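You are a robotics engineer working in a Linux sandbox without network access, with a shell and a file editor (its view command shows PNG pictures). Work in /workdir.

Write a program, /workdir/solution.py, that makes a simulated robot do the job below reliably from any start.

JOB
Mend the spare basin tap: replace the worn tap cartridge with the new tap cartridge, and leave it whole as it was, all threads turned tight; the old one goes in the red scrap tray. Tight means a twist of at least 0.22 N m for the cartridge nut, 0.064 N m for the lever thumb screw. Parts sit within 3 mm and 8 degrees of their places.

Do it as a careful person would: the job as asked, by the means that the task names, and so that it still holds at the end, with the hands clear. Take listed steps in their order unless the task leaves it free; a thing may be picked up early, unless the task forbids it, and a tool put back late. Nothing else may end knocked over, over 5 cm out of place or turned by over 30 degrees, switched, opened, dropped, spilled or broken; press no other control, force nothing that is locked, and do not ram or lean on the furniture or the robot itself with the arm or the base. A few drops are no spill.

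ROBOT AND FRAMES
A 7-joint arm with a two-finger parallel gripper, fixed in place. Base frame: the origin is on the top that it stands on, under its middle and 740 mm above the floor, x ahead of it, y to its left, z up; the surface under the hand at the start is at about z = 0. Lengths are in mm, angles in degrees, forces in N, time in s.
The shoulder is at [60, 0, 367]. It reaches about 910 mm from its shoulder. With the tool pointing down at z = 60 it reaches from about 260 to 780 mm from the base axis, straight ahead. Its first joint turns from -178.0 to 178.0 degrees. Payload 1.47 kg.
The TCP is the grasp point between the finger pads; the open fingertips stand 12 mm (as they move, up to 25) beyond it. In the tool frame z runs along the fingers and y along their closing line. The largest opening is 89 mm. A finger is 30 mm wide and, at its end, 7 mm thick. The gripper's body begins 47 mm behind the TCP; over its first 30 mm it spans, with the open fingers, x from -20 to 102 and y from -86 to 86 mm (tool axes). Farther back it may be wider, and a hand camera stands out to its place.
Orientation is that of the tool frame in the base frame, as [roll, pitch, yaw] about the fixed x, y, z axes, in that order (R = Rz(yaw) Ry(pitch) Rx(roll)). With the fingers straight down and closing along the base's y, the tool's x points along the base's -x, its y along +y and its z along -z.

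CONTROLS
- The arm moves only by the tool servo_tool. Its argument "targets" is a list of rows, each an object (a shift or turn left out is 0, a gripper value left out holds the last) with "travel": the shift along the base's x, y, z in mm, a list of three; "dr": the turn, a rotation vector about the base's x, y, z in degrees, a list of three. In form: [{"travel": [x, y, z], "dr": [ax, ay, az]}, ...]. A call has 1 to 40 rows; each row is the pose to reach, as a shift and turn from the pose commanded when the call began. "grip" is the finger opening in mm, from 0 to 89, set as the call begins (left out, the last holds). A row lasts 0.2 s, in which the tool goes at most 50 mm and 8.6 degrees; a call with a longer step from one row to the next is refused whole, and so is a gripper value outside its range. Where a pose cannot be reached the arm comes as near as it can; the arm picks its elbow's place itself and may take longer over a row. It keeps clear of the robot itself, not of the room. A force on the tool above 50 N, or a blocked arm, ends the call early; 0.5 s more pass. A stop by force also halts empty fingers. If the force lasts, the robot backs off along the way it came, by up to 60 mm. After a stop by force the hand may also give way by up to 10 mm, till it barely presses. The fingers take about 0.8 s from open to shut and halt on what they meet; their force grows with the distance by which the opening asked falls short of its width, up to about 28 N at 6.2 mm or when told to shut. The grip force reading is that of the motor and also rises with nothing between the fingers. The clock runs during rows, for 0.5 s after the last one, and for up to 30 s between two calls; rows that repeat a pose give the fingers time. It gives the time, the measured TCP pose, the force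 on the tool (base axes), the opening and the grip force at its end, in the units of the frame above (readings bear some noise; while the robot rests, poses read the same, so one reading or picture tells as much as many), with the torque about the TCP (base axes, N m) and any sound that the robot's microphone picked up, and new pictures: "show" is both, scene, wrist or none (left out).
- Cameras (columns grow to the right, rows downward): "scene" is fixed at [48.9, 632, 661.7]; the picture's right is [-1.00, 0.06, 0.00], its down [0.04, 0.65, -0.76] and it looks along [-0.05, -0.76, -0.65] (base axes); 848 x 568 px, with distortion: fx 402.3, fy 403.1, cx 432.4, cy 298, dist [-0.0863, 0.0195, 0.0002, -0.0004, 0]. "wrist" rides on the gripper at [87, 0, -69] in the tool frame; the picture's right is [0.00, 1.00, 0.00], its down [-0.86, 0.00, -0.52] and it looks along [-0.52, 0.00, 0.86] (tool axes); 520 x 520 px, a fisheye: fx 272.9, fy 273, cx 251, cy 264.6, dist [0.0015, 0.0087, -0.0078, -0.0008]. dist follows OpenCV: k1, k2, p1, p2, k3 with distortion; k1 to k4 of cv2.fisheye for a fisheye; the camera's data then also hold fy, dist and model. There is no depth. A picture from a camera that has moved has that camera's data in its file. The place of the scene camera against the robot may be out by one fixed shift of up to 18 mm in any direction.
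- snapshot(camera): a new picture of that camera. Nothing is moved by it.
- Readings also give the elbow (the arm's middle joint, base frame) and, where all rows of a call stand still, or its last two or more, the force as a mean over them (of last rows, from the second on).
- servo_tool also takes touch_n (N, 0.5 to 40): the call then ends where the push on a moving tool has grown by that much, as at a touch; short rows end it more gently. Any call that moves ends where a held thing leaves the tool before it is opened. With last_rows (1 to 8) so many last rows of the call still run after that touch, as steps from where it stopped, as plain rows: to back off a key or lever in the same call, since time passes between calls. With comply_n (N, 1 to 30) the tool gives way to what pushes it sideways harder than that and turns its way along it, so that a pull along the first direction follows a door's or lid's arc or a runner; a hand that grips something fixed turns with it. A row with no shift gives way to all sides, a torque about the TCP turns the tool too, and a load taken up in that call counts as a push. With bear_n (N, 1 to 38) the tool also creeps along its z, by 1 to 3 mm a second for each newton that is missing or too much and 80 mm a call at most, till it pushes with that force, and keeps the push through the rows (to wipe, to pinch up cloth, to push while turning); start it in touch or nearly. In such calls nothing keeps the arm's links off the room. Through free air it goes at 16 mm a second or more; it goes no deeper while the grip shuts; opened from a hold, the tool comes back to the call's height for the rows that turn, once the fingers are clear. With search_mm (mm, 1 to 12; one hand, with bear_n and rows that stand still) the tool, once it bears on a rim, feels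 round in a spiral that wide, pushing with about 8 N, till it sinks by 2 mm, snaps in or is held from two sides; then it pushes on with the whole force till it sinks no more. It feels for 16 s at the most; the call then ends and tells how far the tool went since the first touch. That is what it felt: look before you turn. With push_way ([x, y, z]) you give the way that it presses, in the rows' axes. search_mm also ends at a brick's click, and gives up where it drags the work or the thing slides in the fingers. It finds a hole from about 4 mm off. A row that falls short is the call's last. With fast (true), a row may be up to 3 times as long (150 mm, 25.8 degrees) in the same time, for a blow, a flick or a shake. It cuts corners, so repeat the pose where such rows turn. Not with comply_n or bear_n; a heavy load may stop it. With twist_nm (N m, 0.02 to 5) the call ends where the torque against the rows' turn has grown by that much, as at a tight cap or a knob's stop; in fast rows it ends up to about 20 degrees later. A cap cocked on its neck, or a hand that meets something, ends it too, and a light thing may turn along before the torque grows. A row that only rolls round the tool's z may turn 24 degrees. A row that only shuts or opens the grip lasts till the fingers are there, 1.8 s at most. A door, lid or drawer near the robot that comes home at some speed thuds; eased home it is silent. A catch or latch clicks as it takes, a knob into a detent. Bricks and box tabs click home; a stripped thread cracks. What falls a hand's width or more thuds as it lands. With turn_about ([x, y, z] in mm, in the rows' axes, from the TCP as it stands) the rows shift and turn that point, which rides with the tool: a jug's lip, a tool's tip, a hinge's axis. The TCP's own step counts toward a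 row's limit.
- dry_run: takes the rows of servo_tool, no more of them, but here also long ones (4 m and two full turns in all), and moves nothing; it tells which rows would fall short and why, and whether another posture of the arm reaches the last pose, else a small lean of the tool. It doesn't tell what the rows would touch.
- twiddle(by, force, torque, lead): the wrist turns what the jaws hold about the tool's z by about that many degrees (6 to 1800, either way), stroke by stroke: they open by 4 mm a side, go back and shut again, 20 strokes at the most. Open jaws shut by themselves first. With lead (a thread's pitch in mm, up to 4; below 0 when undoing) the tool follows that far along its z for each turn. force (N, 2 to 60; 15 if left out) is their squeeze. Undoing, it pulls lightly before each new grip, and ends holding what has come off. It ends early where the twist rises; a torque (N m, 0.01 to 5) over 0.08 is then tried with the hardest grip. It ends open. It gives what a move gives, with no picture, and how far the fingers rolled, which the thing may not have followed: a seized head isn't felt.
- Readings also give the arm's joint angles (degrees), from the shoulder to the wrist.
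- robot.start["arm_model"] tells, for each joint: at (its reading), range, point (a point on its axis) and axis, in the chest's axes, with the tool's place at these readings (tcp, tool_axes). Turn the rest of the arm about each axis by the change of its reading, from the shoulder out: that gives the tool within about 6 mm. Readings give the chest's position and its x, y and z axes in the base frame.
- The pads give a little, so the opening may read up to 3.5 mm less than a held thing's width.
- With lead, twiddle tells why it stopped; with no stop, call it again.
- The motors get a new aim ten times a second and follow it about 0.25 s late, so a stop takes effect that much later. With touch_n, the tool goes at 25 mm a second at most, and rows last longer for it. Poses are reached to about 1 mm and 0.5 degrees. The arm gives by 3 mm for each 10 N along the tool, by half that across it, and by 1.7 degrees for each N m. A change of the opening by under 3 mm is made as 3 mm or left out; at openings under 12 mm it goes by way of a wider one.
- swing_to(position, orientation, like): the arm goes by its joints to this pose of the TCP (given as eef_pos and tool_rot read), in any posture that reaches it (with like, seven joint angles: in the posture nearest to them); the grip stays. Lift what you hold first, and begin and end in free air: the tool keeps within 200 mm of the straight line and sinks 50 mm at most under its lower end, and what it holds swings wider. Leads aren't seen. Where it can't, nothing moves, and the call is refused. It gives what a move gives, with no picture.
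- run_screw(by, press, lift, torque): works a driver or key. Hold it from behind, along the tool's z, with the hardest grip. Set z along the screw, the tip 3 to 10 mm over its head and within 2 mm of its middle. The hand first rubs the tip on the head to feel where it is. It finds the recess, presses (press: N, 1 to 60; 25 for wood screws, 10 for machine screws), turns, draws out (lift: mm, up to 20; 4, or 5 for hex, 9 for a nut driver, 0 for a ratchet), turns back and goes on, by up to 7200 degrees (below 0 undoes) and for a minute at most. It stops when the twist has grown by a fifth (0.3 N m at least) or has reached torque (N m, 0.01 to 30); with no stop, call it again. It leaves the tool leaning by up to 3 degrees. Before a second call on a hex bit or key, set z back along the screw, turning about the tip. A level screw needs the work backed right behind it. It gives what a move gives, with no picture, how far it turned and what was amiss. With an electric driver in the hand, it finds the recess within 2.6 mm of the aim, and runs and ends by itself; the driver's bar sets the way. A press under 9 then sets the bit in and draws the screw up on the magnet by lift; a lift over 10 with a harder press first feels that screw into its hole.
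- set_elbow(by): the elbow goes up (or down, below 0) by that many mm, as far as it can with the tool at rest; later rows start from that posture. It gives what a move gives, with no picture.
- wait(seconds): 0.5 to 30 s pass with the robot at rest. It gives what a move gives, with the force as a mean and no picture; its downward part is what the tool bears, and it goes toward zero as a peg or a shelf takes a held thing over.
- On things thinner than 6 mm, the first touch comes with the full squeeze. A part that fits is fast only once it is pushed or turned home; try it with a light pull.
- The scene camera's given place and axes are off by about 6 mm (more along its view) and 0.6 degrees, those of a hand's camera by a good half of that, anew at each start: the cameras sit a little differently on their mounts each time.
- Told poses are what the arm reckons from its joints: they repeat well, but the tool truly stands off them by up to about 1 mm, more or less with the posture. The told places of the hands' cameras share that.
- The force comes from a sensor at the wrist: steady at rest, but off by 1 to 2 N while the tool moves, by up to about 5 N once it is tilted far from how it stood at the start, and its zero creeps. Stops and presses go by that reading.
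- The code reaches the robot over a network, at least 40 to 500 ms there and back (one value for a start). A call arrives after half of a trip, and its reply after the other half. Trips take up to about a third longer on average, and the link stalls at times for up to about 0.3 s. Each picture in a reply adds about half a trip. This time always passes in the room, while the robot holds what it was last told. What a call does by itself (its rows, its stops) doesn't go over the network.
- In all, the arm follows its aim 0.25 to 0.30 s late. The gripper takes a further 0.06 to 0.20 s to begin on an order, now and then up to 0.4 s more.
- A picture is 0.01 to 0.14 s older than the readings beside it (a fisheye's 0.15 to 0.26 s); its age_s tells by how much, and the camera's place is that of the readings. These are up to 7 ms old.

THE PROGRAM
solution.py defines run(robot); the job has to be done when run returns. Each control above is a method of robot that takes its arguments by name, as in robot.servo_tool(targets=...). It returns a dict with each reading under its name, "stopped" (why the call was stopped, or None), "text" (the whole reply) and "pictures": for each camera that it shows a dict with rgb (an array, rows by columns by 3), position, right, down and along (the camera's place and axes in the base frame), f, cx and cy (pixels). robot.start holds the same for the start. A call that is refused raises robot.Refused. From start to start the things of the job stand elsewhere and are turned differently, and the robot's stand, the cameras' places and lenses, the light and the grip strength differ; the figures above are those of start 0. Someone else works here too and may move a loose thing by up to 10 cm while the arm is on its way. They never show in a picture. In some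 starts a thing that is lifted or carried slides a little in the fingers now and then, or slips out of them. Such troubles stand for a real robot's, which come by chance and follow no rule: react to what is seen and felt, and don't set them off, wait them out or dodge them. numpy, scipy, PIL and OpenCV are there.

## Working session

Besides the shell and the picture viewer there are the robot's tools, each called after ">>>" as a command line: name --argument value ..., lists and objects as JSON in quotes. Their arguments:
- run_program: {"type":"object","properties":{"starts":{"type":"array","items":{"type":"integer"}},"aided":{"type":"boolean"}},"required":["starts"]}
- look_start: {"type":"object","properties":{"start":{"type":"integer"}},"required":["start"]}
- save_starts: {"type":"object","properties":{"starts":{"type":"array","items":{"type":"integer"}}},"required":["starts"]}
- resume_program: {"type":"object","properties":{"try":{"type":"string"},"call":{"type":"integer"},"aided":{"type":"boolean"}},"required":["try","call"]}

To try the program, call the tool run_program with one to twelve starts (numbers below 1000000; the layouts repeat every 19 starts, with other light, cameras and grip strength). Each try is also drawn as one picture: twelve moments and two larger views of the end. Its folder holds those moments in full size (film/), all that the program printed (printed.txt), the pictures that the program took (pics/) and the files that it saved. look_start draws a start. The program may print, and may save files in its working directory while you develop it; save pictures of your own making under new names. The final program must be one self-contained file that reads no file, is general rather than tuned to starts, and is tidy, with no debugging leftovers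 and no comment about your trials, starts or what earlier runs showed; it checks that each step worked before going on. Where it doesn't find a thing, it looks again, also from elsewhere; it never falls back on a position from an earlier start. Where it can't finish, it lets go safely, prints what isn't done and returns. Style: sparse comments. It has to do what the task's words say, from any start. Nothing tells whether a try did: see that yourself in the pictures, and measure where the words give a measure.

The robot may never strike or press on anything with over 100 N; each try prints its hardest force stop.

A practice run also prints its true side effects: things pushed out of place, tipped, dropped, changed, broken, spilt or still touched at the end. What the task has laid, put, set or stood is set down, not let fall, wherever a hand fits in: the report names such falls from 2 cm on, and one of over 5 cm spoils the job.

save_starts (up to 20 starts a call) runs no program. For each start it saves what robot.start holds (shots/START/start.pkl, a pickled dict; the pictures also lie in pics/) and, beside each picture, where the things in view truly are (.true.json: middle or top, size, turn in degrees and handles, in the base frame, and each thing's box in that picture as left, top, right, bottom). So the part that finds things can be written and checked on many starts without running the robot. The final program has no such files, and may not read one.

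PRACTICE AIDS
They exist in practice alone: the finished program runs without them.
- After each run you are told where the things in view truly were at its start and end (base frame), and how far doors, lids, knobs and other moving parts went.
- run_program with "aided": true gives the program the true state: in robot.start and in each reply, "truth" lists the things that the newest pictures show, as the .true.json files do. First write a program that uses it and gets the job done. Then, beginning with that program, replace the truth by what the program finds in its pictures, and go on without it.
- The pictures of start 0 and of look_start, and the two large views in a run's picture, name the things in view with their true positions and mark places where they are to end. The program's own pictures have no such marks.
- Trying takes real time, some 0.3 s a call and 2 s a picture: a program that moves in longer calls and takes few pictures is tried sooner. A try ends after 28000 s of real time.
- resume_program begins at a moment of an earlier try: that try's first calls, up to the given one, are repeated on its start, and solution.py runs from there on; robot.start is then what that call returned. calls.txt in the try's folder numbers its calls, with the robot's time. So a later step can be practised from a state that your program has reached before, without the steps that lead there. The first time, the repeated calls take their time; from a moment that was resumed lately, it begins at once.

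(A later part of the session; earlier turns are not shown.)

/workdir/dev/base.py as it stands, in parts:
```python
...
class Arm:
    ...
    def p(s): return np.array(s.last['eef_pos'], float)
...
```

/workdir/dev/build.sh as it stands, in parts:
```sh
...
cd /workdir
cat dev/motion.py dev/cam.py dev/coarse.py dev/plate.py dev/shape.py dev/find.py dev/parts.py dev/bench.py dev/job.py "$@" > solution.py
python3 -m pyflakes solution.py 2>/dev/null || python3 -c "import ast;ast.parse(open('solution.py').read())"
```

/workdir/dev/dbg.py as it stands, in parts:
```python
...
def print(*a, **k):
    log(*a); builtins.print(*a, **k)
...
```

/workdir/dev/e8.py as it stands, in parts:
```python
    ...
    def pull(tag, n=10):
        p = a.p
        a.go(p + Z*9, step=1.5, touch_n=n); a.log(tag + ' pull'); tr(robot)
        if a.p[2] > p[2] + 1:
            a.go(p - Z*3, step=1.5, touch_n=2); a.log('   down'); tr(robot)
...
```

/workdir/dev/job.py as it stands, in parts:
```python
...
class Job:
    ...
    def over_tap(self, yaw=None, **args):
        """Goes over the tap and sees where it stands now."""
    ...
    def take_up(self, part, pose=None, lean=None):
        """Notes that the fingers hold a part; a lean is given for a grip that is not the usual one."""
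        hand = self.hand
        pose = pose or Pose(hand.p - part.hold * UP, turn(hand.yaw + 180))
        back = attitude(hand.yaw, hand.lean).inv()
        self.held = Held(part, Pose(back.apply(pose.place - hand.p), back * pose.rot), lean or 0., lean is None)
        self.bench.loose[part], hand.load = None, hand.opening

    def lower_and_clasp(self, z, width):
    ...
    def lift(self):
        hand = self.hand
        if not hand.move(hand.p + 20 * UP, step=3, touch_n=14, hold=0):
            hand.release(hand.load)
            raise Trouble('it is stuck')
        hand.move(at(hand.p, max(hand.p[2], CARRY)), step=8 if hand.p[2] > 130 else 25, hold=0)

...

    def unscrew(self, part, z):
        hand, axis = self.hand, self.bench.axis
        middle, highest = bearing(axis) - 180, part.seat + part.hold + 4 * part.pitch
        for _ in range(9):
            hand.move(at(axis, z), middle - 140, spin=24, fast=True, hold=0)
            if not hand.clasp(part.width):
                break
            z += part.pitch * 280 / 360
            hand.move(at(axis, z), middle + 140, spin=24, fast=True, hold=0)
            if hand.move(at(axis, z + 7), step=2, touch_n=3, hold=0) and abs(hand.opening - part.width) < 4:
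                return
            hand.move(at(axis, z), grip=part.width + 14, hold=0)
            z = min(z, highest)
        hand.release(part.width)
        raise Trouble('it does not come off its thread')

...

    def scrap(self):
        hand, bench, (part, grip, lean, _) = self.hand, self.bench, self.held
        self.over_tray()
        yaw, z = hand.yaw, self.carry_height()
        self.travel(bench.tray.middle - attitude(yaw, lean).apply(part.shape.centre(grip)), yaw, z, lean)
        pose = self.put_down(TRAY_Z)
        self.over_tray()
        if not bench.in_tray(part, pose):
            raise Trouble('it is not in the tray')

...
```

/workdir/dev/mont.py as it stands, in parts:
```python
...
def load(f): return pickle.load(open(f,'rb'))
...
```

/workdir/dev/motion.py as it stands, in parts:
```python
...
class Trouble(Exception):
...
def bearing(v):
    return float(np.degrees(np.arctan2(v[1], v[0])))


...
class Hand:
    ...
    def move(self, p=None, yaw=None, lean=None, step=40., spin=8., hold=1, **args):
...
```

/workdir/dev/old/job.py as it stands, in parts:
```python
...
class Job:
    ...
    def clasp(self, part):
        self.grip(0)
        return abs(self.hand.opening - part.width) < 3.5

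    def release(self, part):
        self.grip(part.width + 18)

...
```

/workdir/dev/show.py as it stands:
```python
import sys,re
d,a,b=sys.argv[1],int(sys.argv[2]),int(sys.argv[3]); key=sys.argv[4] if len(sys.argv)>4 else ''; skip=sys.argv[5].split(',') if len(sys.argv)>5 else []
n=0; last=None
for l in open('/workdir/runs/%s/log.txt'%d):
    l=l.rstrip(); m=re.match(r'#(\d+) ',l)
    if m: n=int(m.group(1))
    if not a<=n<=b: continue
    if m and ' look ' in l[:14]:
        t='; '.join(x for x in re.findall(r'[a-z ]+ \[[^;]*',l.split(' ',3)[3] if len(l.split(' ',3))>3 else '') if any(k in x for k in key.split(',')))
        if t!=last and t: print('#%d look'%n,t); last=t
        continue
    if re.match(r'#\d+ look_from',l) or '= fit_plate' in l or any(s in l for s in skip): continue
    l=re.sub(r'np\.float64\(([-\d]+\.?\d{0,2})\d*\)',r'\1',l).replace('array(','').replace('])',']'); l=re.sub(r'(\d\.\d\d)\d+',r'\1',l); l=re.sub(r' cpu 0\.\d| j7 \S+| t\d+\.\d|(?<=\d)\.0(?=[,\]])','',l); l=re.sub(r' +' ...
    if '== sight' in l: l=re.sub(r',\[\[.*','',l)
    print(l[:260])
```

```bash
cd /workdir; grep -v "new tap\|dome\|lever" runs/018_start50/printed.txt | cut -c1-170
```

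```text
start t 332.6 p [520.2, 485.9, 145.9] rot [179.9, 0.0, -97.2] F [0.7, 0.6, 0.8] M [-0.09, 0.1, 0.0] op 42.0 27.7 j7 127.2 stop None
      cartridge nut [520.0, 485.0, 129.0] [41.0, 41.0, 25.0] -178.0 0 [116.0, 141.0]
      worn tap cartridge [520.0, 487.0, 128.0] [25.0, 28.0, 65.0] -180.0 0 [95.0, 160.0]
first pull t 334.7 p [520.1, 486.1, 155.1] rot [179.9, -0.1, -97.1] F [0.4, 0.3, -0.4] M [-0.03, 0.05, 0.0] op 42.0 27.8 j7 127.4 stop None
      cartridge nut [520.0, 485.0, 138.0] [41.0, 41.0, 25.0] -178.0 0 [125.0, 151.0]
      worn tap cartridge [520.0, 487.0, 128.0] [25.0, 28.0, 65.0] -180.0 0 [95.0, 160.0]
   down t 336.9 p [520.0, 485.6, 146.3] rot [179.9, -0.1, -97.2] F [0.1, 0.0, 0.4] M [-0.04, 0.02, 0.01] op 42.0 27.0 j7 127.2 stop stopped in row 8: the force on the too
      cartridge nut [520.0, 485.0, 129.0] [41.0, 41.0, 25.0] -179.0 0 [116.0, 141.0]
      worn tap cartridge [520.0, 487.0, 128.0] [25.0, 28.0, 65.0] -180.0 0 [95.0, 160.0]
regrip t 341.1 p [520.0, 485.6, 146.3] rot [179.9, -0.1, -97.2] F [0.3, 0.4, 0.8] M [-0.05, 0.05, 0.02] op 42.0 28.1 j7 127.2 stop None
second pull t 342.9 p [520.2, 485.7, 155.2] rot [179.9, -0.1, -97.2] F [0.7, 0.7, -0.1] M [-0.09, 0.09, 0.0] op 42.0 27.4 j7 127.4 stop None
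      cartridge nut [520.0, 485.0, 138.0] [41.0, 41.0, 25.0] -179.0 0 [125.0, 150.0]
      worn tap cartridge [520.0, 487.0, 128.0] [25.0, 28.0, 65.0] -180.0 0 [95.0, 160.0]
   down t 345.1 p [519.8, 485.7, 146.5] rot [179.9, -0.1, -97.2] F [0.5, 0.8, 0.5] M [-0.13, 0.09, -0.01] op 42.0 27.5 j7 127.3 stop stopped in row 8: the force on the to
      cartridge nut [520.0, 485.0, 129.0] [41.0, 41.0, 25.0] -179.0 0 [116.0, 141.0]
      worn tap cartridge [520.0, 487.0, 128.0] [25.0, 28.0, 65.0] -180.0 0 [95.0, 160.0]
regrip t 349.1 p [519.8, 485.7, 146.5] rot [179.9, -0.1, -97.2] F [0.6, 0.8, 0.8] M [-0.11, 0.09, 0.01] op 42.0 28.2 j7 127.3 stop None
turn 0 t 350.1 p [519.7, 485.8, 146.5] rot [180.0, -0.1, -90.1] F [0.3, 1.1, 0.8] M [-0.08, -0.02, -0.07] op 41.3 26.3 j7 120.8 stop None
turn 1 t 351.1 p [519.9, 485.0, 146.5] rot [179.8, -0.3, -84.0] F [-2.6, -1.6, 2.0] M [-0.13, 0.06, -0.53] op 41.5 26.3 j7 115.2 stop None
turn 2 t 352.1 p [519.3, 486.4, 146.3] rot [-179.8, 0.5, -75.9] F [-0.1, 2.4, 0.5] M [-0.05, 0.08, -0.38] op 42.5 27.9 j7 107.3 stop None
turn 3 t 353.1 p [520.1, 485.5, 146.3] rot [179.7, 0.0, -69.0] F [-3.3, -0.4, 1.8] M [-0.11, 0.03, -0.27] op 42.5 27.8 j7 101.1 stop None
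turn 4 t 354.1 p [519.7, 485.9, 146.2] rot [-179.8, -0.3, -61.7] F [-2.7, -1.1, 1.2] M [-0.01, 0.02, -0.04] op 41.5 27.0 j7 94.7 stop None
turn 5 t 355.1 p [518.9, 486.5, 146.5] rot [179.9, 0.4, -56.1] F [-2.5, 2.5, 0.4] M [-0.09, -0.05, -0.57] op 41.3 25.8 j7 89.2 stop None
turn 6 t 356.1 p [520.0, 485.1, 146.3] rot [180.0, -0.3, -48.0] F [-2.9, -0.2, 1.5] M [-0.2, 0.19, -0.44] op 42.0 28.4 j7 82.0 stop None
turn 7 t 357.1 p [520.3, 484.9, 146.1] rot [-179.9, 0.0, -40.9] F [-1.6, -0.7, 1.0] M [-0.21, 0.16, -0.31] op 42.5 27.6 j7 75.2 stop None
turn 8 t 358.0 p [519.7, 485.5, 146.0] rot [179.8, 0.0, -34.1] F [-3.6, -1.7, 1.8] M [-0.04, 0.08, -0.18] op 42.0 27.8 j7 69.1 stop None
turn 9 t 359.0 p [521.4, 484.5, 145.9] rot [179.9, -0.1, -27.5] F [0.1, -2.6, 1.2] M [-0.01, 0.06, -0.23] op 40.8 25.6 j7 62.9 stop None
turn 10 t 360.0 p [519.5, 485.1, 146.0] rot [-179.8, 0.2, -20.4] F [-2.3, -2.9, 1.8] M [-0.07, 0.14, -0.51] op 42.0 27.1 j7 56.3 stop None
turn 11 t 361.0 p [519.8, 485.1, 145.9] rot [179.9, 0.2, -13.1] F [-1.2, -2.6, 1.1] M [-0.12, 0.06, -0.37] op 42.5 27.8 j7 49.8 stop None
      cartridge nut [520.0, 485.0, 129.0] [41.0, 41.0, 25.0] -177.0 0 [116.0, 141.0]
      worn tap cartridge [520.0, 487.0, 128.0] [25.0, 28.0, 65.0] -180.0 0 [95.0, 160.0]
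after turn pull t 362.9 p [520.2, 486.3, 155.7] rot [-179.9, 0.2, -12.6] F [0.2, 0.5, -0.5] M [-0.06, 0.02, 0.01] op 42.5 28.4 j7 48.6 stop None
      cartridge nut [520.0, 486.0, 138.0] [41.0, 41.0, 25.0] -177.0 0 [125.0, 151.0]
      worn tap cartridge [520.0, 487.0, 128.0] [25.0, 28.0, 65.0] -180.0 0 [95.0, 160.0]
   down t 365.1 p [519.9, 485.2, 146.2] rot [-180.0, 0.2, -12.6] F [0.7, 0.7, 0.5] M [-0.13, 0.07, 0.0] op 42.5 28.4 j7 48.4 stop stopped in row 8: the force on the tool 
      cartridge nut [520.0, 485.0, 129.0] [41.0, 41.0, 25.0] -177.0 0 [116.0, 141.0]
      worn tap cartridge [520.0, 487.0, 128.0] [25.0, 28.0, 65.0] -180.0 0 [95.0, 160.0]
regrip t 369.3 p [520.4, 485.1, 146.0] rot [179.9, 0.1, -12.7] F [-1.0, -2.6, 2.0] M [-0.1, 0.09, 0.03] op 42.5 27.4 j7 48.6 stop None
after turn and regrip pull t 371.1 p [519.9, 486.1, 155.2] rot [-179.8, 0.0, -12.6] F [0.3, 0.5, -0.3] M [-0.07, 0.04, -0.01] op 42.5 28.5 j7 48.6 stop None
      cartridge nut [520.0, 486.0, 138.0] [41.0, 41.0, 25.0] -177.0 0 [125.0, 151.0]
      worn tap cartridge [520.0, 487.0, 128.0] [25.0, 28.0, 65.0] -180.0 0 [95.0, 160.0]
   down t 373.4 p [520.2, 484.9, 146.0] rot [180.0, 0.0, -12.6] F [0.8, 0.9, 0.5] M [-0.14, 0.11, 0.0] op 42.5 27.2 j7 48.5 stop stopped in row 8: the force on the tool c
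      cartridge nut [520.0, 485.0, 129.0] [41.0, 41.0, 25.0] -177.0 0 [116.0, 141.0]
      worn tap cartridge [520.0, 487.0, 128.0] [25.0, 28.0, 65.0] -180.0 0 [95.0, 160.0]
regrip t 379.6 p [520.2, 486.2, 145.8] rot [179.9, 0.0, -97.0] F [0.0, 0.0, 0.8] M [0.0, 0.04, 0.01] op 42.0 27.0 j7 127.8 stop None
twiddle t 442.4 p [519.3, 484.3, 148.5] rot [179.8, 0.2, -164.6] F [0.3, 0.4, 1.0] M [-0.04, 0.03, 0.02] op 63.6 0.1 j7 -136.5 stop None
['mean force: [0.19, 0.43, 1.18]', 'fingers rolled: -435.0', 'strokes: 8']
      cartridge nut [520.0, 485.0, 129.0] [41.0, 41.0, 25.0] -133.0 0 [116.0, 141.0]
      worn tap cartridge [520.0, 486.0, 128.0] [25.0, 28.0, 65.0] -180.0 0 [95.0, 160.0]
after twiddle pull t 444.3 p [518.9, 484.7, 157.9] rot [179.8, 0.2, -164.6] F [0.0, 0.6, 0.6] M [-0.09, -0.01, 0.0] op 63.6 0.2 j7 -136.7 stop None
      cartridge nut [520.0, 485.0, 129.0] [41.0, 41.0, 25.0] -133.0 0 [116.0, 141.0]
      worn tap cartridge [520.0, 486.0, 128.0] [25.0, 28.0, 65.0] -180.0 0 [95.0, 160.0]
   down t 446.8 p [519.7, 484.1, 144.6] rot [179.8, 0.2, -164.6] F [0.1, 0.8, 0.7] M [-0.12, 0.0, 0.02] op 63.6 0.1 j7 -136.5 stop None
      cartridge nut [520.0, 485.0, 129.0] [41.0, 41.0, 25.0] -133.0 0 [116.0, 141.0]
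      worn tap cartridge [520.0, 486.0, 128.0] [25.0, 28.0, 65.0] -180.0 0 [95.0, 160.0]
```

```bash
cd /workdir; python3 - <<'EOF'
import pickle
f=open('runs/017_start50/replies.pkl','rb'); n=0
while True:
    try: name,args,r=pickle.load(f)
    except EOFError: break
    n+=1
    if name=='servo_tool' and 'mean force' in r['text']:
        print(n,list(r.keys())); print(r['text']); print(r.get('mean force')); break
EOF
python3 dev/show.py 017_start50 36 63 "screw" | sed 's/_call<//' | cut -c1-170
```

```text
18 ['stopped', 'text', 't', 'eef_pos', 'tool_rot', 'wrist_force', 'mean force', 'moment', 'opening', 'grasp_force', 'joint angles', 'elbow', "joints allow a turn about the tool's z of", 'chest position', 'chest axes', 'truth']
t: 35.5
eef_pos: [520.2, 485.7, 219.8]
tool_rot: [-179.9, 0.2, 89.8]
wrist_force: [0.5, 0.4, 0.5]
mean force: [0.43, 0.39, 0.44]
moment: [-0.05, 0.07, 0.01]
opening: 14.9
grasp_force: 0.0
joint angles: [58.5, 48.1, -19.7, 66.4, 15.6, 68.2, -50.7]
elbow: [206.2, 205.1, 526.0]
joints allow a turn about the tool's z of: [240.0, -140.0]
chest position: [-0.1, 0.1, 366.9]
chest axes: [[1.0, 0.0, 0.0], [0.0, 1.0, 0.0], [0.0, 0.0, 1.0]]
[0.43, 0.39, 0.44]
#36 release<take_off {'grip': 40} p[520,484.6,194.6] r[179.8,-0.2,90] F[0.4,0.4,0.4] M[-0.06,0.07,0.01] op39.6/0.0
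#37 unscrew<take_off {'fast': True} p[519.8,484.7,195] r[-180,-0.1,-50.1] F[0.3,0.1,0] M[-0.03,0.04,0] op39.6/0.1
#38 unscrew<take_off {'fast': True} p[519.8,484.8,194.8] r[-180,-0.1,-96.8] F[0.5,0.3,0.4] M[-0.02,0.06,0.01] op39.6/0.1
#39 clasp<unscrew {'grip': 0} p[519.8,485,195] r[-180,0,-97] F[0.8,0.2,0.3] M[-0.04,0.06,0.01] op21.6/28.0
#40 unscrew<take_off {'fast': True} p[519.9,485.1,195.3] r[179.7,-0.2,43.2] F[0.5,0.5,0.5] M[-0.11,0.02,0.01] op21.6/27.9
#41 unscrew<take_off {'fast': True} p[519.9,484.9,195.5] r[179.7,-0.2,-176.8] F[0.4,0,0.4] M[0.1,0.02,0] op21.6/28.0
#42 unscrew<take_off {'touch_n': 3} p[519.9,484.9,195.5] r[179.7,-0.1,-176.9] F[-0.2,-0.7,0.5] M[0.1,0.04,0.02] op21.6/28.1 stopped in row 3: touch
#43 unscrew<take_off {'grip': 36} p[519.9,485,195.5] r[-179.7,-0.2,-176.9] F[0.1,0.4,0.4] M[-0.05,0.01,0] op35.5/0.1
#44 unscrew<take_off {'fast': True} p[520.5,484.1,195.4] r[-179.7,-0.1,42.7] F[-0.2,0.5,-0.3] M[-0.07,-0.01,0.01] op35.5/0.1
#45 unscrew<take_off {'fast': True} p[520.3,484.8,196.1] r[-179.9,0,-97] F[0,0.2,0.1] M[-0.04,0.01,0] op35.5/0.1
#46 clasp<unscrew {'grip': 0} p[520.3,485,196.5] r[-180,0,-97.1] F[-0.2,0.4,1.2] M[-0.08,0.02,0] op21.6/27.6
#47 unscrew<take_off {'fast': True} p[520.5,485.2,196.8] r[180,0,43.2] F[0.5,0.9,0.8] M[-0.2,-0.09,0.02] op21.6/27.1
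#48 unscrew<take_off {'fast': True} p[520.2,485.1,197] r[179.9,0.2,-176.8] F[-0.6,0,0.5] M[0.1,0.06,0.02] op21.1/27.7
#49 unscrew<take_off {'touch_n': 3} p[520.4,485,197] r[179.8,-0.1,-176.8] F[-0.6,-0.6,-0.4] M[0.07,0.05,0.02] op21.1/27.7 stopped in row 3: touch
#50 unscrew<take_off {'grip': 36} p[520.1,484.6,196.6] r[-179.6,-0.1,-176.9] F[0.2,0.3,0.5] M[-0.03,0.03,0.01] op36.5/0.1
#51 unscrew<take_off {'fast': True} p[520,484.9,196.3] r[-179.5,-0.1,42.8] F[0.2,0.5,-0.2] M[-0.08,0.03,0.02] op36.5/0.0
#52 unscrew<take_off {'fast': True} p[520,484.8,196] r[-179.7,0.1,-97.6] F[0.3,0.6,0.6] M[-0.09,0.05,0.01] op36.5/0.0
#53 clasp<unscrew {'grip': 0} p[520.2,484.9,196.3] r[-179.7,0.1,-97] F[-0.1,0.7,0.3] M[-0.1,0.09,0] op22.1/28.3
#54 unscrew<take_off {'fast': True} p[520.6,485.2,196.6] r[-179.7,-0.1,42.9] F[0.7,1,0.5] M[-0.05,0.03,-0.01] op22.1/27.4
#55 unscrew<take_off {'fast': True} p[520.1,485.2,196.8] r[-179.4,0.1,-177] F[0.2,0.7,0.9] M[0.01,0.05,0.03] op22.1/28.2
#56 unscrew<take_off {'touch_n': 3} p[520.1,485.2,196.8] r[-179.4,0.2,-177] F[-0.1,-0.3,0.8] M[0,0.09,0.02] op22.1/27.7 stopped in row 3: touch
#57 unscrew<take_off {'grip': 36} p[520.7,485,196.1] r[179.8,0,-177] F[0.2,0,0.8] M[0,0.03,0.02] op35.5/0.1
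#58 unscrew<take_off {'fast': True} p[520.8,484.9,196.4] r[-180,-0.2,42.3] F[0.5,0.3,0.5] M[-0.04,0.09,0.01] op35.5/0.0
#59 unscrew<take_off {'fast': True} p[520.5,484.8,196.5] r[179.9,0,-97.3] F[0.4,0.3,0.7] M[-0.04,0.04,0.01] op35.5/0.2
#60 clasp<unscrew {'grip': 0} p[520.3,484.8,196.3] r[179.8,0,-97.2] F[0.3,0.2,0.6] M[-0.02,0.05,0] op21.6/27.9
#61 unscrew<take_off {'fast': True} p[520.4,485.4,196.6] r[179.5,-0.2,42.9] F[0.5,1.2,1] M[-0.07,0.01,0.01] op21.6/27.6
#62 unscrew<take_off {'fast': True} p[520.5,484.6,196.8] r[179.6,-0.2,-177.1] F[0,0.4,0.8] M[-0.01,0.06,0.01] op21.6/27.7
#63 unscrew<take_off {'touch_n': 3} p[520.2,484,204.3] r[179.5,-0.1,-177.3] F[0.3,0.3,0.1] M[-0.04,0.03,0.01] op21.6/27.6
```

```bash
cd /workdir; python3 - <<'EOF'
import re
s=open('dev/job.py').read()
a=s.index("    def unscrew(self, part, z):"); b=s.index("    def scrap(self):")
s=s[:a]+'''    def comes_away(self):
        """Pulls lightly on what the fingers hold; twice, as a strain that eases can end the first pull."""
        hand, z = self.hand, self.hand.p[2] + 7
        return any(hand.move(at(hand.p, z), step=2, touch_n=force, hold=0) for force in (3, 5))

    def unscrew(self, part, z):
        hand, axis = self.hand, self.bench.axis
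        middle, highest = bearing(axis) - 180, part.seat + part.hold + 4 * part.pitch
        for stroke in range(8):
            if self.comes_away() and abs(hand.opening - part.width) < 4:
                return
            hand.move(at(axis, z), grip=part.width + 14, hold=0)
            hand.move(at(axis, z), middle - 140, spin=24, fast=True, hold=0)
            if not hand.clasp(part.width):
                break
            z = min(z + part.pitch * 280 / 360, highest)
            hand.move(at(axis, z), middle + 140, spin=24, fast=True, hold=0, twist_nm=0.2 if stroke else 2)
        hand.release(part.width)
        raise Trouble('it does not come off its thread')

    def take_off(self, part, over=0., yaw=None):
        z = part.seat + part.hold + over
        self.over_tap(yaw, grip=part.width + 18)
        self.bench.loose[part] = None
        self.lower_and_clasp(z, part.width)
        if part.pitch:
            self.unscrew(part, z)
        self.take_up(part)
        self.lift()

'''+s[b:]
open('dev/job.py','w').write(s)
EOF
grep -n "TROUBLE\|DROP\|Not done" runs/017_start51/log.txt | cut -c1-200
```

```text
207:DROP worn cartridge call 165
210:TROUBLE remove ['worn cartridge', 0] it slipped out of the fingers call 167
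252:TROUBLE remove ['worn cartridge', 1] the hand cannot get at it call 192
284:TROUBLE remove ['worn cartridge', 2] the hand cannot get at it call 210
316:TROUBLE remove ['worn cartridge', 3] the hand cannot get at it call 228
348:TROUBLE remove ['worn cartridge', 4] the hand cannot get at it call 246
380:TROUBLE remove ['worn cartridge', 5] the hand cannot get at it call 264
382:Not done: put the worn cartridge in the tray (the hand cannot get at it) fit the new cartridge fit the cartridge nut fit the dome fit the lever fit the thumb screw
```

```bash
cd /workdir; python3 dev/show.py 017_start51 160 193 "worn,new,tray,nut,dome" | sed 's/_call<//' | cut -c1-230; ls runs/017_start51/ | head -80 | tr '\n' ' '; cat dev/t14.py; cat dev/crop.py dev/mont.py
```

```text
#160 lower_and_clasp<take_off p[639.6,47.1,208.4] r[179.9,0,45] F[-0.1,0.6,0] M[-0.08,0,0.01] op28.4/0.1
#161 touch<lower_and_clasp {'touch_n': 4} p[639.3,46.6,163.2] r[179.9,0.1,45] F[0,0.4,0.2] M[-0.05,0.01,0] op28.4/0.1
#162 clasp<lower_and_clasp {'grip': 0} p[639.3,46.7,163.1] r[179.9,0.1,45] F[0.1,0.3,0.1] M[-0.06,0.01,0.01] op10.1/27.5
#163 lift<take_off {'touch_n': 14} p[639.2,46.8,183.8] r[179.9,0,45] F[0.2,0.5,-0.4] M[-0.07,0.03,0] op10.1/28.2
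#164 lift<take_off p[639.6,47.1,219.7] r[179.9,0.1,45] F[0,0.5,-0.5] M[-0.08,0,0.01] op10.1/27.8
#165 look_from<over_tray p[604.6,75.3,219.4] r[179.8,0.1,45] F[0.2,0.5,-0.2] M[-0.07,0.04,0] op10.1/28.2
DROP worn cartridge call 165
#166 look_from<over_tray {'grip': 17.1} p[464.9,190.2,219.3] r[179.9,0.1,44.9] F[0.1,0.4,0] M[-0.05,0.02,0.01] op16.9/0.0 ['heard: thud']
#167 look_from<over_tray {'grip': 0} p[465,190.1,219.4] r[179.8,0.1,45.2] F[0.3,0.5,-0.1] M[-0.07,0.05,0] op0.0/22.5
TROUBLE remove ['worn cartridge',0] it slipped out of the fingers call 167
#168 withdraw p[465.2,190,249.3] r[179.8,0.1,45.2] F[0.1,0.5,0.2] M[-0.07,0.02,0] op0.0/22.6
#169 travel<over_tap p[640.1,46.8,219.7] r[-179.9,-0.2,45.2] F[0.4,0.3,0.3] M[-0.04,0.05,0] op0.0/22.7
#170 look new c [537,183,45] y179 t0;  c nut [538,270,25] y-5 t0;  dome [503,119,32] y136 t0;  worn c [523,159,25] y40 t90;  red scrap tray [389,248,23] y135 t0
 == over_tap [] ([640.44,47.35,0. ],45.18)
#171 feel_top<recover p[639.7,47.1,219.8] r[-179.9,-0.2,45.2] F[0.3,0.4,0.1] M[-0.07,0.06,0.01] op0.0/22.9
#172 feel_top<recover {'grip': 15} p[640.4,46.9,203.1] r[-179.9,-0.2,45.1] F[0.1,0.5,0] M[-0.07,0.03,0.01] op14.8/0.1
#173 touch<feel_top {'touch_n': 2.5} p[640.5,47,155] r[-179.9,-0.2,45.1] F[0.1,0.3,0.1] M[-0.04,0.02,0] op14.8/0.0
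 == feel_top ['worn cartridge'] -inf
#174 recover<remove p[640.1,47.5,164.8] r[-179.9,-0.2,45.2] F[0.2,0.5,0.1] M[-0.07,0.04,0] op14.8/0.0
#175 look_from<survey p[640.1,47.9,219.5] r[-179.9,-0.3,45.2] F[0,0.5,-0.2] M[-0.08,0.01,0.01] op14.8/0.1
#176 look_from<survey {'grip': 89} p[640.6,47,237.9] r[-179.8,-0.3,-110.6] F[0.2,0,0] M[0,0.03,0.01] op88.9/0.0
#177 look_from<survey {'grip': 89} p[640.7,46.9,239.6] r[-179.8,-0.3,-133.9] F[0.1,0.3,-0.1] M[-0.05,0.03,0.01] op88.9/0.0
#179 look_from<survey {'grip': 89} p[640.8,46.8,239.7] r[180,0,24.8] F[0.2,0.5,0] M[-0.08,0.02,0] op88.9/0.0
#180 look_from<survey {'grip': 89} p[640.9,46.2,240.3] r[-179.9,0.1,136.2] F[0,0.4,0] M[-0.06,0.01,0.01] op88.9/0.1
#182 look_from<survey {'grip': 89} p[641.2,46.3,330.1] r[-179.7,0.1,45.9] F[0.1,0.2,0.1] M[-0.04,0.02,0.01] op88.9/0.0
#184 look_from<survey {'grip': 89} p[640.8,46.9,240.2] r[-179.9,0.1,-43.9] F[0.3,0.3,0] M[-0.05,0.06,0.01] op88.9/0.0
 = fit_pose (18.9,'[541.43 135.48 20.77] tilt 88 axis 131 x 170.0')
 = fit_pose (7.3,'[759.33 -23.47 27.8 ] tilt 93 axis -131 x -1.7')
 = fit_pose (-2.6,'[709.2 190.06 15.42] tilt 99 axis 123 x -31.0')
 = fit_pose (-1.7,'[813.79 88.3 13.66] tilt 98 axis 123 x -117.4')
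 = fit_pose (21.8,'[534.61 184.16 9.15] tilt 0 axis 90 x -13.2')
 = fit_pose (0.6,'[564.09 71.39 34.05] tilt 103 axis 53 x -119.1')
 = fit_pose (-0.1,'[662.95 -26.91 34.05] tilt 103 axis 38 x -95.3')
 = fit_pose (0.3,'[661.85 -27.53 32.58] tilt 103 axis 37 x -103.1')
#186 look_from<inspect p[534.5,184.5,220.2] r[-179.6,-0.2,-100.9] F[0.1,0.4,0] M[-0.06,0.02,0] op88.9/0.0
#188 look_from<inspect p[534.9,185,219.9] r[-179.8,0,19] F[0.2,0.6,0] M[-0.09,0.04,0] op88.9/0.1
#190 look_from<inspect p[534.5,184.6,220.4] r[-179.7,-0.1,139] F[0.1,0.4,0.1] M[-0.06,0.01,0] op88.9/0.1
 = fit_pose (18.4,'[542.64 134.28 22.21] tilt 91 axis 130 x -136.9')
 = quality 0.23
 == inspect ['worn cartridge'] (0.23,'[542.64 134.28 24.5 ] tilt 90 axis 130 x 112.6') cpu 1.1
 == search ['worn cartridge'] [542.64 134.28 24.5 ] tilt 90 axis 130 x 112.6 cpu 11.8
#192 pick<recover {'grip': 43.0} p[534.5,184.5,259.5] r[-179.9,-0.3,139] F[0.1,0.4,0] M[-0.06,0.03,0.01] op42.8/0.1
 == grips ['worn cartridge'] []
TROUBLE remove ['worn cartridge',1] the hand cannot get at it call 192
#193 withdraw p[534.5,184.6,259.5] r[-179.9,-0.3,139] F[0.2,0.5,0] M[-0.06,0.03,0.01] op42.8/0.1
calls.txt film film.png log.txt pics printed.txt replies.pkl solution.py start.pkl v003.pkl v006.pkl v009.pkl v011.pkl v013.pkl v015.pkl v017.pkl v036.pkl v076.pkl v079.pkl v091.pkl v094.pkl v106.pkl v109.pkl v156.pkl v159.pkl v170.pkl v178.pkl v181.pkl v183.pkl v185.pkl v187.pkl v189.pkl v191.pkl v196.pkl v199.pkl v201.pkl v203.pkl v205.pkl v207.pkl v209.pkl v214.pkl v217.pkl v219.pkl v221.pkl v223.pkl v225.pkl v227.pkl v232.pkl v235.pkl v237.pkl v239.pkl v241.pkl v243.pkl v245.pkl v250.pkl v253.pkl v255.pkl v257.pkl v259.pkl v261.pkl v263.pkl import sys, pickle, glob, re
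sys.path.insert(0,'/workdir')
src=''.join(open('/workdir/dev/%s.py'%n).read() for n in 'motion cam coarse plate shape find parts bench job'.split())
exec(src)
np.set_printoptions(precision=2, suppress=True)
d=sys.argv[1]; nums=[int(a) for a in sys.argv[2:]]
L=lambda n: pickle.load(open(f'{d}/v{n:03d}.pkl','rb'))
files=sorted(int(f[-7:-4]) for f in glob.glob(d+'/v???.pkl'))
over=files[1:5]
mount=L(nums[0])['mount']
T=L(nums[0])['truth']; b=T['tap repair board']
board=Slab(at(b['centre'],12.), b['yaw'], BOARD_HALF)
print(T['lever thumb screw']['centre'])
ims=[]
for o,n in zip(over,nums):
    A,B=View(L(o)['pic'],mount),View(L(n)['pic'],mount)
    print(o,n,L(o)['p'],L(n)['p'],L(o)['rot'],L(n)['rot'])
    sp=sorted(changed_spots(A,B,at(board.middle,22),board.yaw,(480,220)),key=first,reverse=True)
    print([(round(float(c),3),p[:2].round().tolist()) for c,p in sp[:8]])
    ims.append(np.vstack([A.rgb,B.rgb]))
cv2.imwrite('/tmp/m.png',cv2.resize(np.hstack(ims)[...,::-1],None,fx=.8,fy=.8,interpolation=cv2.INTER_AREA))
import pickle,sys,cv2,numpy as np
exec(open('/workdir/dev/motion.py').read()+open('/workdir/dev/cam.py').read())
sys.path.insert(0,'/workdir/dev'); from mont import mont
C=pickle.load(open('/workdir/dev/cases.pkl','rb'))
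ims=[]
half=int(sys.argv[2])
for i in map(int,sys.argv[3:]):
    c=C[i]
    for f in c['close'][:4]:
        d=pickle.load(open(f,'rb')); v=View(d['pic'],d['mount'])
        px=v.project(np.array(c['truth']['centre'],float))
        im=cv2.getRectSubPix(np.ascontiguousarray(d['pic']['rgb']),(2*half,2*half),tuple(map(float,px)))
        im=cv2.resize(im,(200,200),interpolation=cv2.INTER_CUBIC)
        cv2.putText(im,f"{i} t{c['truth']['tilt']}",(3,14),0,.5,(255,255,0),1)
        ims.append(im)
mont(ims,8,sys.argv[1])
import sys,pickle,cv2,numpy as np
def load(f): return pickle.load(open(f,'rb'))
def mont(ims,cols,out,scale=1):
    ims=[cv2.resize(i,None,fx=scale,fy=scale,interpolation=cv2.INTER_CUBIC) for i in ims]
    while len(ims)%cols: ims.append(ims[0]*0)
    cv2.imwrite(out,np.vstack([np.hstack(ims[i:i+cols]) for i in range(0,len(ims),cols)])[...,::-1])
if __name__=='__main__':
    out,cols,sc=sys.argv[1],int(sys.argv[2]),float(sys.argv[3])
    mont([load(f)['pic']['rgb'] if f.endswith('pkl') else cv2.imread(f)[...,::-1] for f in sys.argv[4:]],cols,out,sc)
```

```bash
cd /workdir; grep -n "TROUBLE\|DROP\|Not done" runs/017_start54/log.txt | cut -c1-150; python3 dev/show.py 017_start54 80 200 "lever [" "fit_pose,quality,feel_top<,over_tap,release<" | sed 's/_call<//' | cut -c1-260
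```

```text
103:DROP lever call 81
106:TROUBLE remove ['lever', 0] it slipped out of the fingers call 83
412:TROUBLE remove ['lever', 1] it could not be stood upright call 297
711:TROUBLE remove ['lever', 2] it could not be stood upright call 507
1010:TROUBLE remove ['lever', 3] it could not be stood upright call 717
1308:TROUBLE remove ['lever', 4] it could not be stood upright call 927
1607:TROUBLE remove ['lever', 5] it could not be stood upright call 1137
1609:Not done: take off the lever (it could not be stood upright) take off the dome take off the cartridge nut put the worn cartridge in the tray fit 
#80 lift<take_off p[605.3,81.3,220.1] r[179.9,0,44.8] F[0.2,0,-1.4] M[0.01,0.05,0.01] op42.0/26.5
 == free_places ['lever'] [([696.32,-44.54,39. ],224.85),([696.32,-44.54,39. ],194.85)]
#81 travel<park p[650.9,19.6,219.9] r[-180,0,44.9] F[-0.1,0.6,-0.8] M[-0.09,-0.01,0] op42.0/26.2
DROP lever call 81
#82 travel<park {'grip': 49.0} p[696.6,-44.3,219.8] r[-180,0,44.8] F[0,0,0.2] M[0,0.01,0.01] op49.2/0.1 ['heard: thud']
#83 travel<park {'grip': 0} p[696.6,-44.2,219.7] r[-180,0,44.8] F[0,0,0.2] M[0.01,0.01,0.01] op0.0/19.9
TROUBLE remove ['lever',0] it slipped out of the fingers call 83
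#84 withdraw p[697.1,-44.2,250.7] r[-180,0,44.8] F[0.2,0.1,0.2] M[-0.01,0.03,0] op0.0/20.4
#86 look  lever [587,-109,19] y88 t179
#89 touch<feel_top {'touch_n': 2.5} p[605.4,81.3,190.4] r[-180,0,44.8] F[0.4,0.1,0] M[-0.01,0.06,0] op20.0/0.0
 == feel_top ['lever'] -inf
#90 recover<remove p[605.1,81,200.2] r[179.9,0,44.8] F[0.1,0.2,-0.1] M[-0.02,0.01,0.01] op20.0/0.2
#91 look_from<survey p[605.5,80.8,220.5] r[-180,0,44.8] F[0,0.2,0.4] M[-0.02,0.01,0] op20.0/0.1
#92 look_from<survey {'grip': 89} p[605,77.8,237.9] r[-180,0,-110.6] F[0.7,0.4,0.1] M[-0.06,0.1,0] op88.5/0.1
#93 look_from<survey {'grip': 89} p[604.4,77.1,240.4] r[-180,0,-133.9] F[0.5,0.3,0.3] M[-0.04,0.08,0] op88.5/0.0
#95 look_from<survey {'grip': 89} p[604.4,77.6,241.2] r[-180,-0.2,25] F[0,0,-0.3] M[-0.01,-0.01,0] op88.5/0.1
#96 look_from<survey {'grip': 89} p[604.8,77.2,240.5] r[-180,-0.2,136] F[0.2,0,0.2] M[0,0.03,0] op88.5/0.1
#98 look_from<survey {'grip': 89} p[604.9,77.7,330.5] r[-179.8,-0.3,46] F[0.2,0.4,0.1] M[-0.05,0.03,0] op88.5/0.1
#100 look_from<survey {'grip': 89} p[605.1,77.4,240.5] r[180,0.1,-44] F[-0.1,0.1,0.2] M[-0.01,-0.01,0.01] op88.5/0.0
#102 look_from<inspect p[619.1,-113.3,220.5] r[179.9,0.1,-130.4] F[0.3,-0.1,0.3] M[0.01,0.04,0.01] op88.5/0.1
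#104 look_from<inspect p[619.6,-114.1,220.2] r[-180,-0.2,-10.1] F[0.4,-0.1,0.1] M[0.01,0.06,0] op88.5/0.0
#106 look_from<inspect p[619.2,-113.5,220.6] r[179.9,-0.2,109.8] F[-0.1,-0.2,0.1] M[0.03,-0.02,0] op88.5/0.1
 == inspect ['lever'] (0.26,'[ 620.08 -111.7 34.21] tilt 177 axis 133 x 179.3') cpu 5.1
 == search ['lever'] [ 620.08 -111.7 34.21] tilt 177 axis 133 x 179.3 cpu 43.1
#108 pick<recover {'grip': 60} p[619.3,-113.1,260.6] r[179.9,-0.2,109.7] F[0.2,-0.1,0.3] M[0.02,0.03,0] op59.5/0.0
 == grips ['lever'] [([ 629.65,-111.38,41.73],179.23,-15,-15),([ 631.65,-111.41,41.73],179.23,-10,-10),([ 629.65,-111.38,42.73],179.23,-20,-20)]
#109 dry_run reaches<pick every row is in reach
#110 travel<pick p[629.7,-111.2,260.4] r[180,14.8,-0.6] F[0.2,0.3,-0.4] M[-0.05,0.04,0.02] op59.5/0.0
#111 lower_and_clasp<pick p[630.1,-112.6,86.9] r[180,14.8,-0.6] F[-0.2,0.3,0.2] M[-0.04,-0.03,0.02] op59.5/0.0
#112 touch<lower_and_clasp {'touch_n': 4} p[629.4,-111.5,41.7] r[180,14.8,-0.5] F[0.3,0,0.2] M[-0.01,0.03,0.01] op59.5/0.1
#113 clasp<lower_and_clasp {'grip': 0} p[629.6,-111.7,42] r[180,14.8,-0.5] F[0.1,0,0.3] M[0,0.01,0.01] op42.0/26.4
#114 lift<pick {'touch_n': 14} p[630.3,-111.2,62.3] r[-179.9,14.8,-0.5] F[0.1,-0.2,-0.9] M[0.03,-0.02,0] op42.0/26.0
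#115 lift<pick p[629.7,-111.5,220.9] r[-179.9,14.8,-0.6] F[-0.4,0.3,-0.9] M[-0.04,-0.08,0.02] op42.0/26.3
#116 park<recover p[629.5,-111,280.3] r[180,14.8,-0.5] F[0.5,-0.1,-0.9] M[0.02,0.03,0] op42.0/26.7
 == free_places ['lever'] [([689.23,-51.6 ,44.31],44.85),([462.24,132.61,44.31],104.85)]
#117 dry_run reaches<park every row is in reach
#118 travel<park p[689.2,-51.6,281] r[-179.8,14.8,-134.8] F[0.1,0.3,-1] M[-0.06,0.03,0] op42.0/26.6
#119 put_down<park p[689.4,-51.3,105] r[-180,14.8,-135.1] F[0,0.2,-1] M[-0.04,0.02,0] op42.0/26.4
#120 touch<put_down {'touch_n': 3} p[689.5,-51.5,61.1] r[-180,14.8,-135.1] F[0.3,-0.2,-0.8] M[0.01,0.07,0.03] op42.0/26.8
#121 touch<put_down {'touch_n': 2} p[689.5,-51.8,43.3] r[-180,14.9,-135.2] F[0.5,0,0] M[0.05,-0.03,-0.02] op42.0/26.2 stopped in row 10: touch
#123 put_down<park p[689.5,-51.6,98.6] r[-180,15,-135.2] F[0,0.1,0.1] M[-0.01,0.01,0] op60.5/0.1
 == put_down [] [695.96 -44.74 36.79] tilt 177 axis -1 x 45.0
#124 look_from<survey p[689.1,-52,220.6] r[-180,15,-135.2] F[0.2,0.2,0.3] M[-0.03,0.06,0] op60.5/0.1
#125 look_from<survey {'grip': 89} p[604.4,77.3,240.4] r[-180,0.2,-134.1] F[0.3,-0.3,0.2] M[0.04,0.04,0.01] op88.8/0.0
#126 look  lever [720,-23,23] y-47 t175
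#127 look_from<survey {'grip': 89} p[604.3,77.4,240.4] r[-180,-0.1,25.1] F[0.2,0.1,-0.1] M[0.01,0.05,0] op88.8/0.0
#128 look_from<survey {'grip': 89} p[604.2,77.5,240.2] r[179.8,-0.2,136.3] F[0.2,-0.1,-0.2] M[0.02,0.03,0] op88.8/0.0
#130 look_from<survey {'grip': 89} p[604.3,77.6,330.3] r[179.8,-0.1,46.1] F[0.1,0.2,0.5] M[-0.03,0.02,0] op88.8/0.0
#132 look_from<survey {'grip': 89} p[604.3,77.6,240.3] r[179.9,0.1,-44.1] F[0.5,-0.2,0] M[0.03,0.06,0] op88.8/0.1
#134 look_from<inspect p[696.1,-47.6,220.6] r[-179.9,0,-123.8] F[0.1,-0.2,0.2] M[0.02,0,0] op88.8/0.1
#136 look_from<inspect p[695.7,-47.5,220.1] r[-179.9,-0.1,-3.9] F[0.1,-0.1,-0.2] M[0.01,0.01,0] op88.8/0.1
#138 look_from<inspect p[695.6,-47.4,220.3] r[179.9,-0.1,116.3] F[0,0,0.1] M[-0.01,0,0.01] op88.8/0.0
 == inspect ['lever'] (0.26,'[694.44 -46.77 34.81] tilt 175 axis 24 x 43.6') cpu 4.9
 == search ['lever'] [694.44 -46.77 34.81] tilt 175 axis 24 x 43.6 cpu 43.1
#140 pick<recover {'grip': 60} p[694.9,-47.3,260.1] r[179.9,-0.1,116.3] F[-0.1,-0.1,0.1] M[0.01,-0.01,0] op60.0/0.1
 == grips ['lever'] [([702.57,-39.51,42.35],223.43,-40,78),([706.92,-35.38,37.35],43.43,65,-53),([695.31,-46.38,44.35],223.43,0,0)]
#141 dry_run reaches<pick would fall short: row 7,8,9 (row 7: joint 1 at its end (1 is at the shoulder); short by 1.0 mm and 9.0 degrees; no clear posture reaches the last pose from here; it does with the tool turned by [21,-22,0] degrees about the base 
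#142 dry_run reaches<pick would fall short: row 6,7,8,9 (row 6: the arm is stretched; short by 2.0 mm and 154.0 degrees; no clear posture reaches the last pose from here)
#143 dry_run reaches<pick every row is in reach
#144 travel<pick p[694.6,-46.5,260.1] r[180,0.1,43.6] F[0.4,0.2,-0.1] M[-0.04,0.05,0] op60.0/0.0
#145 lower_and_clasp<pick p[695,-45.5,89.4] r[-179.9,0.1,43.7] F[-0.1,0.1,0] M[-0.01,0,0.01] op60.0/0.1
#146 touch<lower_and_clasp {'touch_n': 4} p[694.7,-46.2,44.2] r[180,0.1,43.7] F[-0.2,0.1,0.1] M[-0.03,-0.03,0.01] op60.0/0.0
#147 clasp<lower_and_clasp {'grip': 0} p[694.8,-46.3,44.7] r[180,0,43.7] F[-0.2,0.1,0] M[-0.01,-0.04,0.01] op42.0/26.9
#148 lift<pick {'touch_n': 14} p[694.8,-46.2,64] r[180,0.1,43.7] F[0,0.1,-1.1] M[-0.02,0.01,0] op42.0/26.5
#149 lift<pick p[694.6,-46.7,219.2] r[-179.9,0.1,43.6] F[0.1,-0.3,-1.3] M[0.04,0.03,0] op42.0/26.6
#150 park<recover p[695,-46.3,280.5] r[180,0.1,43.7] F[0,-0.1,-1] M[0.01,0.01,0] op42.0/26.9
 == free_places ['lever'] [([696.32,-44.54,44.35],224.85),([696.32,-44.54,44.35],194.85)]
#151 dry_run reaches<park every row is in reach
#152 travel<park p[696.5,-44.2,280.1] r[180,0.1,45.1] F[-0.2,-0.2,-0.9] M[0.03,-0.02,0] op42.0/26.0
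#153 put_down<park p[696.7,-43.9,105.9] r[179.9,0,45.1] F[-0.1,0.3,0] M[-0.06,-0.02,0.01] op42.0/26.7
#154 touch<put_down {'touch_n': 3} p[695.9,-44.8,60.8] r[180,0.1,45.1] F[-0.1,0.1,-0.9] M[-0.03,-0.01,0.01] op42.0/27.0
#155 touch<put_down {'touch_n': 2} p[696.3,-44.1,44.3] r[180,0.1,45.1] F[0.2,-0.6,0.4] M[0.06,0.04,0] op42.0/26.5 stopped in row 9: touch
#157 put_down<park p[696,-44.3,100] r[180,0.1,45.1] F[0.1,0.2,-0.2] M[-0.03,0.02,-0.01] op60.5/0.1
 == put_down [] [695.44 -44.51 34.81] tilt 175 axis 26 x 45.0
#158 look_from<survey p[695.8,-44.4,219.7] r[180,0.1,45.1] F[0.1,-0.1,-0.6] M[0.01,0.02,0] op60.5/0.0
#159 look_from<survey {'grip': 89} p[616.5,60.3,237.2] r[-179.9,-0.2,-110.8] F[0.4,-0.2,0.3] M[0.03,0.03,0] op88.8/0.0
#160 look_from<survey {'grip': 89} p[604.8,76.9,240.7] r[-179.9,-0.2,-134.1] F[0.2,0,0.2] M[0,0.03,0.01] op88.8/0.1
#161 look  lever [721,-20,23] y-46 t175
#162 look_from<survey {'grip': 89} p[604.1,76.4,240.1] r[180,-0.2,24.8] F[-0.1,0.1,-0.1] M[-0.02,-0.01,0] op88.8/0.0
#163 look_from<survey {'grip': 89} p[604.7,77.3,240.1] r[179.8,-0.1,135.9] F[0.2,0.1,0.2] M[-0.01,0.03,0] op88.8/0.1
#165 look_from<survey {'grip': 89} p[604.1,77.1,330.2] r[-180,-0.2,46] F[0.1,-0.2,0.3] M[0.03,0.01,0] op88.8/0.0
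#167 look_from<survey {'grip': 89} p[604.3,77,240.4] r[179.9,0,-43.9] F[-0.3,0.2,0.3] M[-0.04,-0.04,0.01] op88.8/0.1
#169 look_from<inspect p[697.2,-45.4,220.3] r[179.9,-0.2,-123.6] F[0.5,-0.1,0.1] M[0.01,0.08,0.01] op88.8/0.1
#171 look_from<inspect p[697.6,-45.8,220.1] r[-179.9,-0.1,-3.6] F[0.2,0,0.3] M[0,0.01,0] op88.8/0.1
#173 look_from<inspect p[697.4,-45.8,220.6] r[180,-0.2,116.4] F[0,0.3,0.5] M[-0.05,-0.01,0] op88.8/0.1
 == inspect ['lever'] (0.26,'[695.67 -44.72 35.36] tilt 173 axis 67 x 42.9') cpu 5.2
 == search ['lever'] [695.67 -44.72 35.36] tilt 173 axis 67 x 42.9 cpu 37.0
#175 pick<recover {'grip': 60} p[697.5,-45.4,260.6] r[180,-0.1,116.4] F[0.6,0.1,0.1] M[-0.02,0.09,0.01] op60.0/0.0
 == grips ['lever'] [([703.45,-36.71,42.94],223.23,-40,77),([707.82,-32.61,37.94],43.23,65,-52),([696.17,-43.56,44.94],223.23,0,0)]
#176 dry_run reaches<pick would fall short: row 7,8,9 (row 7: joint 1 at its end (1 is at the shoulder); short by 2.0 mm and 9.0 degrees; no clear posture reaches the last pose from here; it does with the tool turned by [21,-22,0] degrees about the base 
#177 dry_run reaches<pick would fall short: row 6,7,8,9 (row 6: the arm is stretched; short by 3.0 mm and 155.0 degrees; no clear posture reaches the last pose from here)
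#178 dry_run reaches<pick every row is in reach
#179 travel<pick p[696,-44.3,260.5] r[-179.8,0,43.3] F[0.3,-0.2,0.3] M[0.02,0.03,0] op60.0/0.0
#180 lower_and_clasp<pick p[696.1,-43.6,90.3] r[-179.8,0,43.4] F[0.2,0.5,-0.2] M[-0.07,0.03,0] op60.0/0.1
#181 touch<lower_and_clasp {'touch_n': 4} p[696.1,-44.3,45.4] r[-179.8,0,43.4] F[0.6,0.1,0.6] M[-0.02,0.08,0] op60.0/0.2
#182 clasp<lower_and_clasp {'grip': 0} p[696.1,-44.3,45.6] r[-179.8,0,43.4] F[0.4,0.1,0.8] M[-0.01,0.06,0.01] op42.0/26.9
#183 lift<pick {'touch_n': 14} p[695.4,-44.2,65.7] r[-179.8,0,43.4] F[0.4,0,-0.7] M[-0.02,0.08,0.01] op42.0/26.8
#184 lift<pick p[695.9,-44,221] r[180,-0.1,43.3] F[0.7,-0.1,-0.8] M[0,0.1,0] op42.0/26.9
#185 park<recover p[696,-43.7,279.9] r[180,-0.1,43.3] F[0.3,-0.2,-1.7] M[0.02,0.05,0] op42.0/26.8
 == free_places ['lever'] [([696.32,-44.54,44.94],224.85),([696.32,-44.54,44.94],194.85)]
#186 dry_run reaches<park every row is in reach
#187 travel<park p[696.4,-45.4,280.3] r[179.9,-0.1,44.8] F[0.1,-0.1,-0.9] M[0,0.03,0.01] op42.0/26.4
#188 put_down<park p[696.1,-44.7,105] r[179.9,-0.1,44.8] F[0.1,0.1,-1.2] M[-0.04,0.04,0.01] op42.0/26.6
#189 touch<put_down {'touch_n': 3} p[696.5,-45,61] r[179.9,-0.1,44.8] F[0,-0.2,-0.7] M[0.01,0,0] op42.0/27.3
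#190 touch<put_down {'touch_n': 2} p[696.5,-44.7,45.4] r[179.9,-0.1,44.8] F[1.1,0.2,0.3] M[-0.04,0.08,0.01] op42.0/26.5 stopped in row 9: touch
#192 put_down<park p[696.1,-45.2,100.4] r[179.9,-0.1,44.8] F[0.5,-0.2,-0.1] M[0.02,0.07,0.01] op60.5/0.0
 == put_down [] [696.03 -45.87 35.36] tilt 173 axis 68 x 44.6
#193 look_from<survey p[696.7,-44.9,219.1] r[179.9,0,44.8] F[0.6,0.1,-0.1] M[-0.02,0.08,0] op60.5/0.1
#194 look_from<survey {'grip': 89} p[616.4,61.5,236.9] r[-180,0,-110.6] F[0.4,0.2,0] M[-0.03,0.05,0] op88.8/0.0
#195 look_from<survey {'grip': 89} p[604.5,77.4,239.7] r[180,0,-134.2] F[0.7,0,0.1] M[0,0.1,0.01] op88.8/0.1
#196 look  lever [721,-19,23] y-45 t175
#197 look_from<survey {'grip': 89} p[604.3,76.7,239.3] r[-179.9,-0.2,24.6] F[0.5,-0.1,0.2] M[0,0.08,-0.01] op88.8/0.1
#198 look_from<survey {'grip': 89} p[604.6,76.9,238.7] r[180,-0.2,136] F[0.6,0.4,0.3] M[-0.06,0.09,0.01] op88.8/0.2
#200 look_from<survey {'grip': 89} p[604.1,77.6,329.6] r[179.8,-0.2,45.9] F[0.5,0.2,0.3] M[-0.03,0.08,0] op88.8/0.0
```

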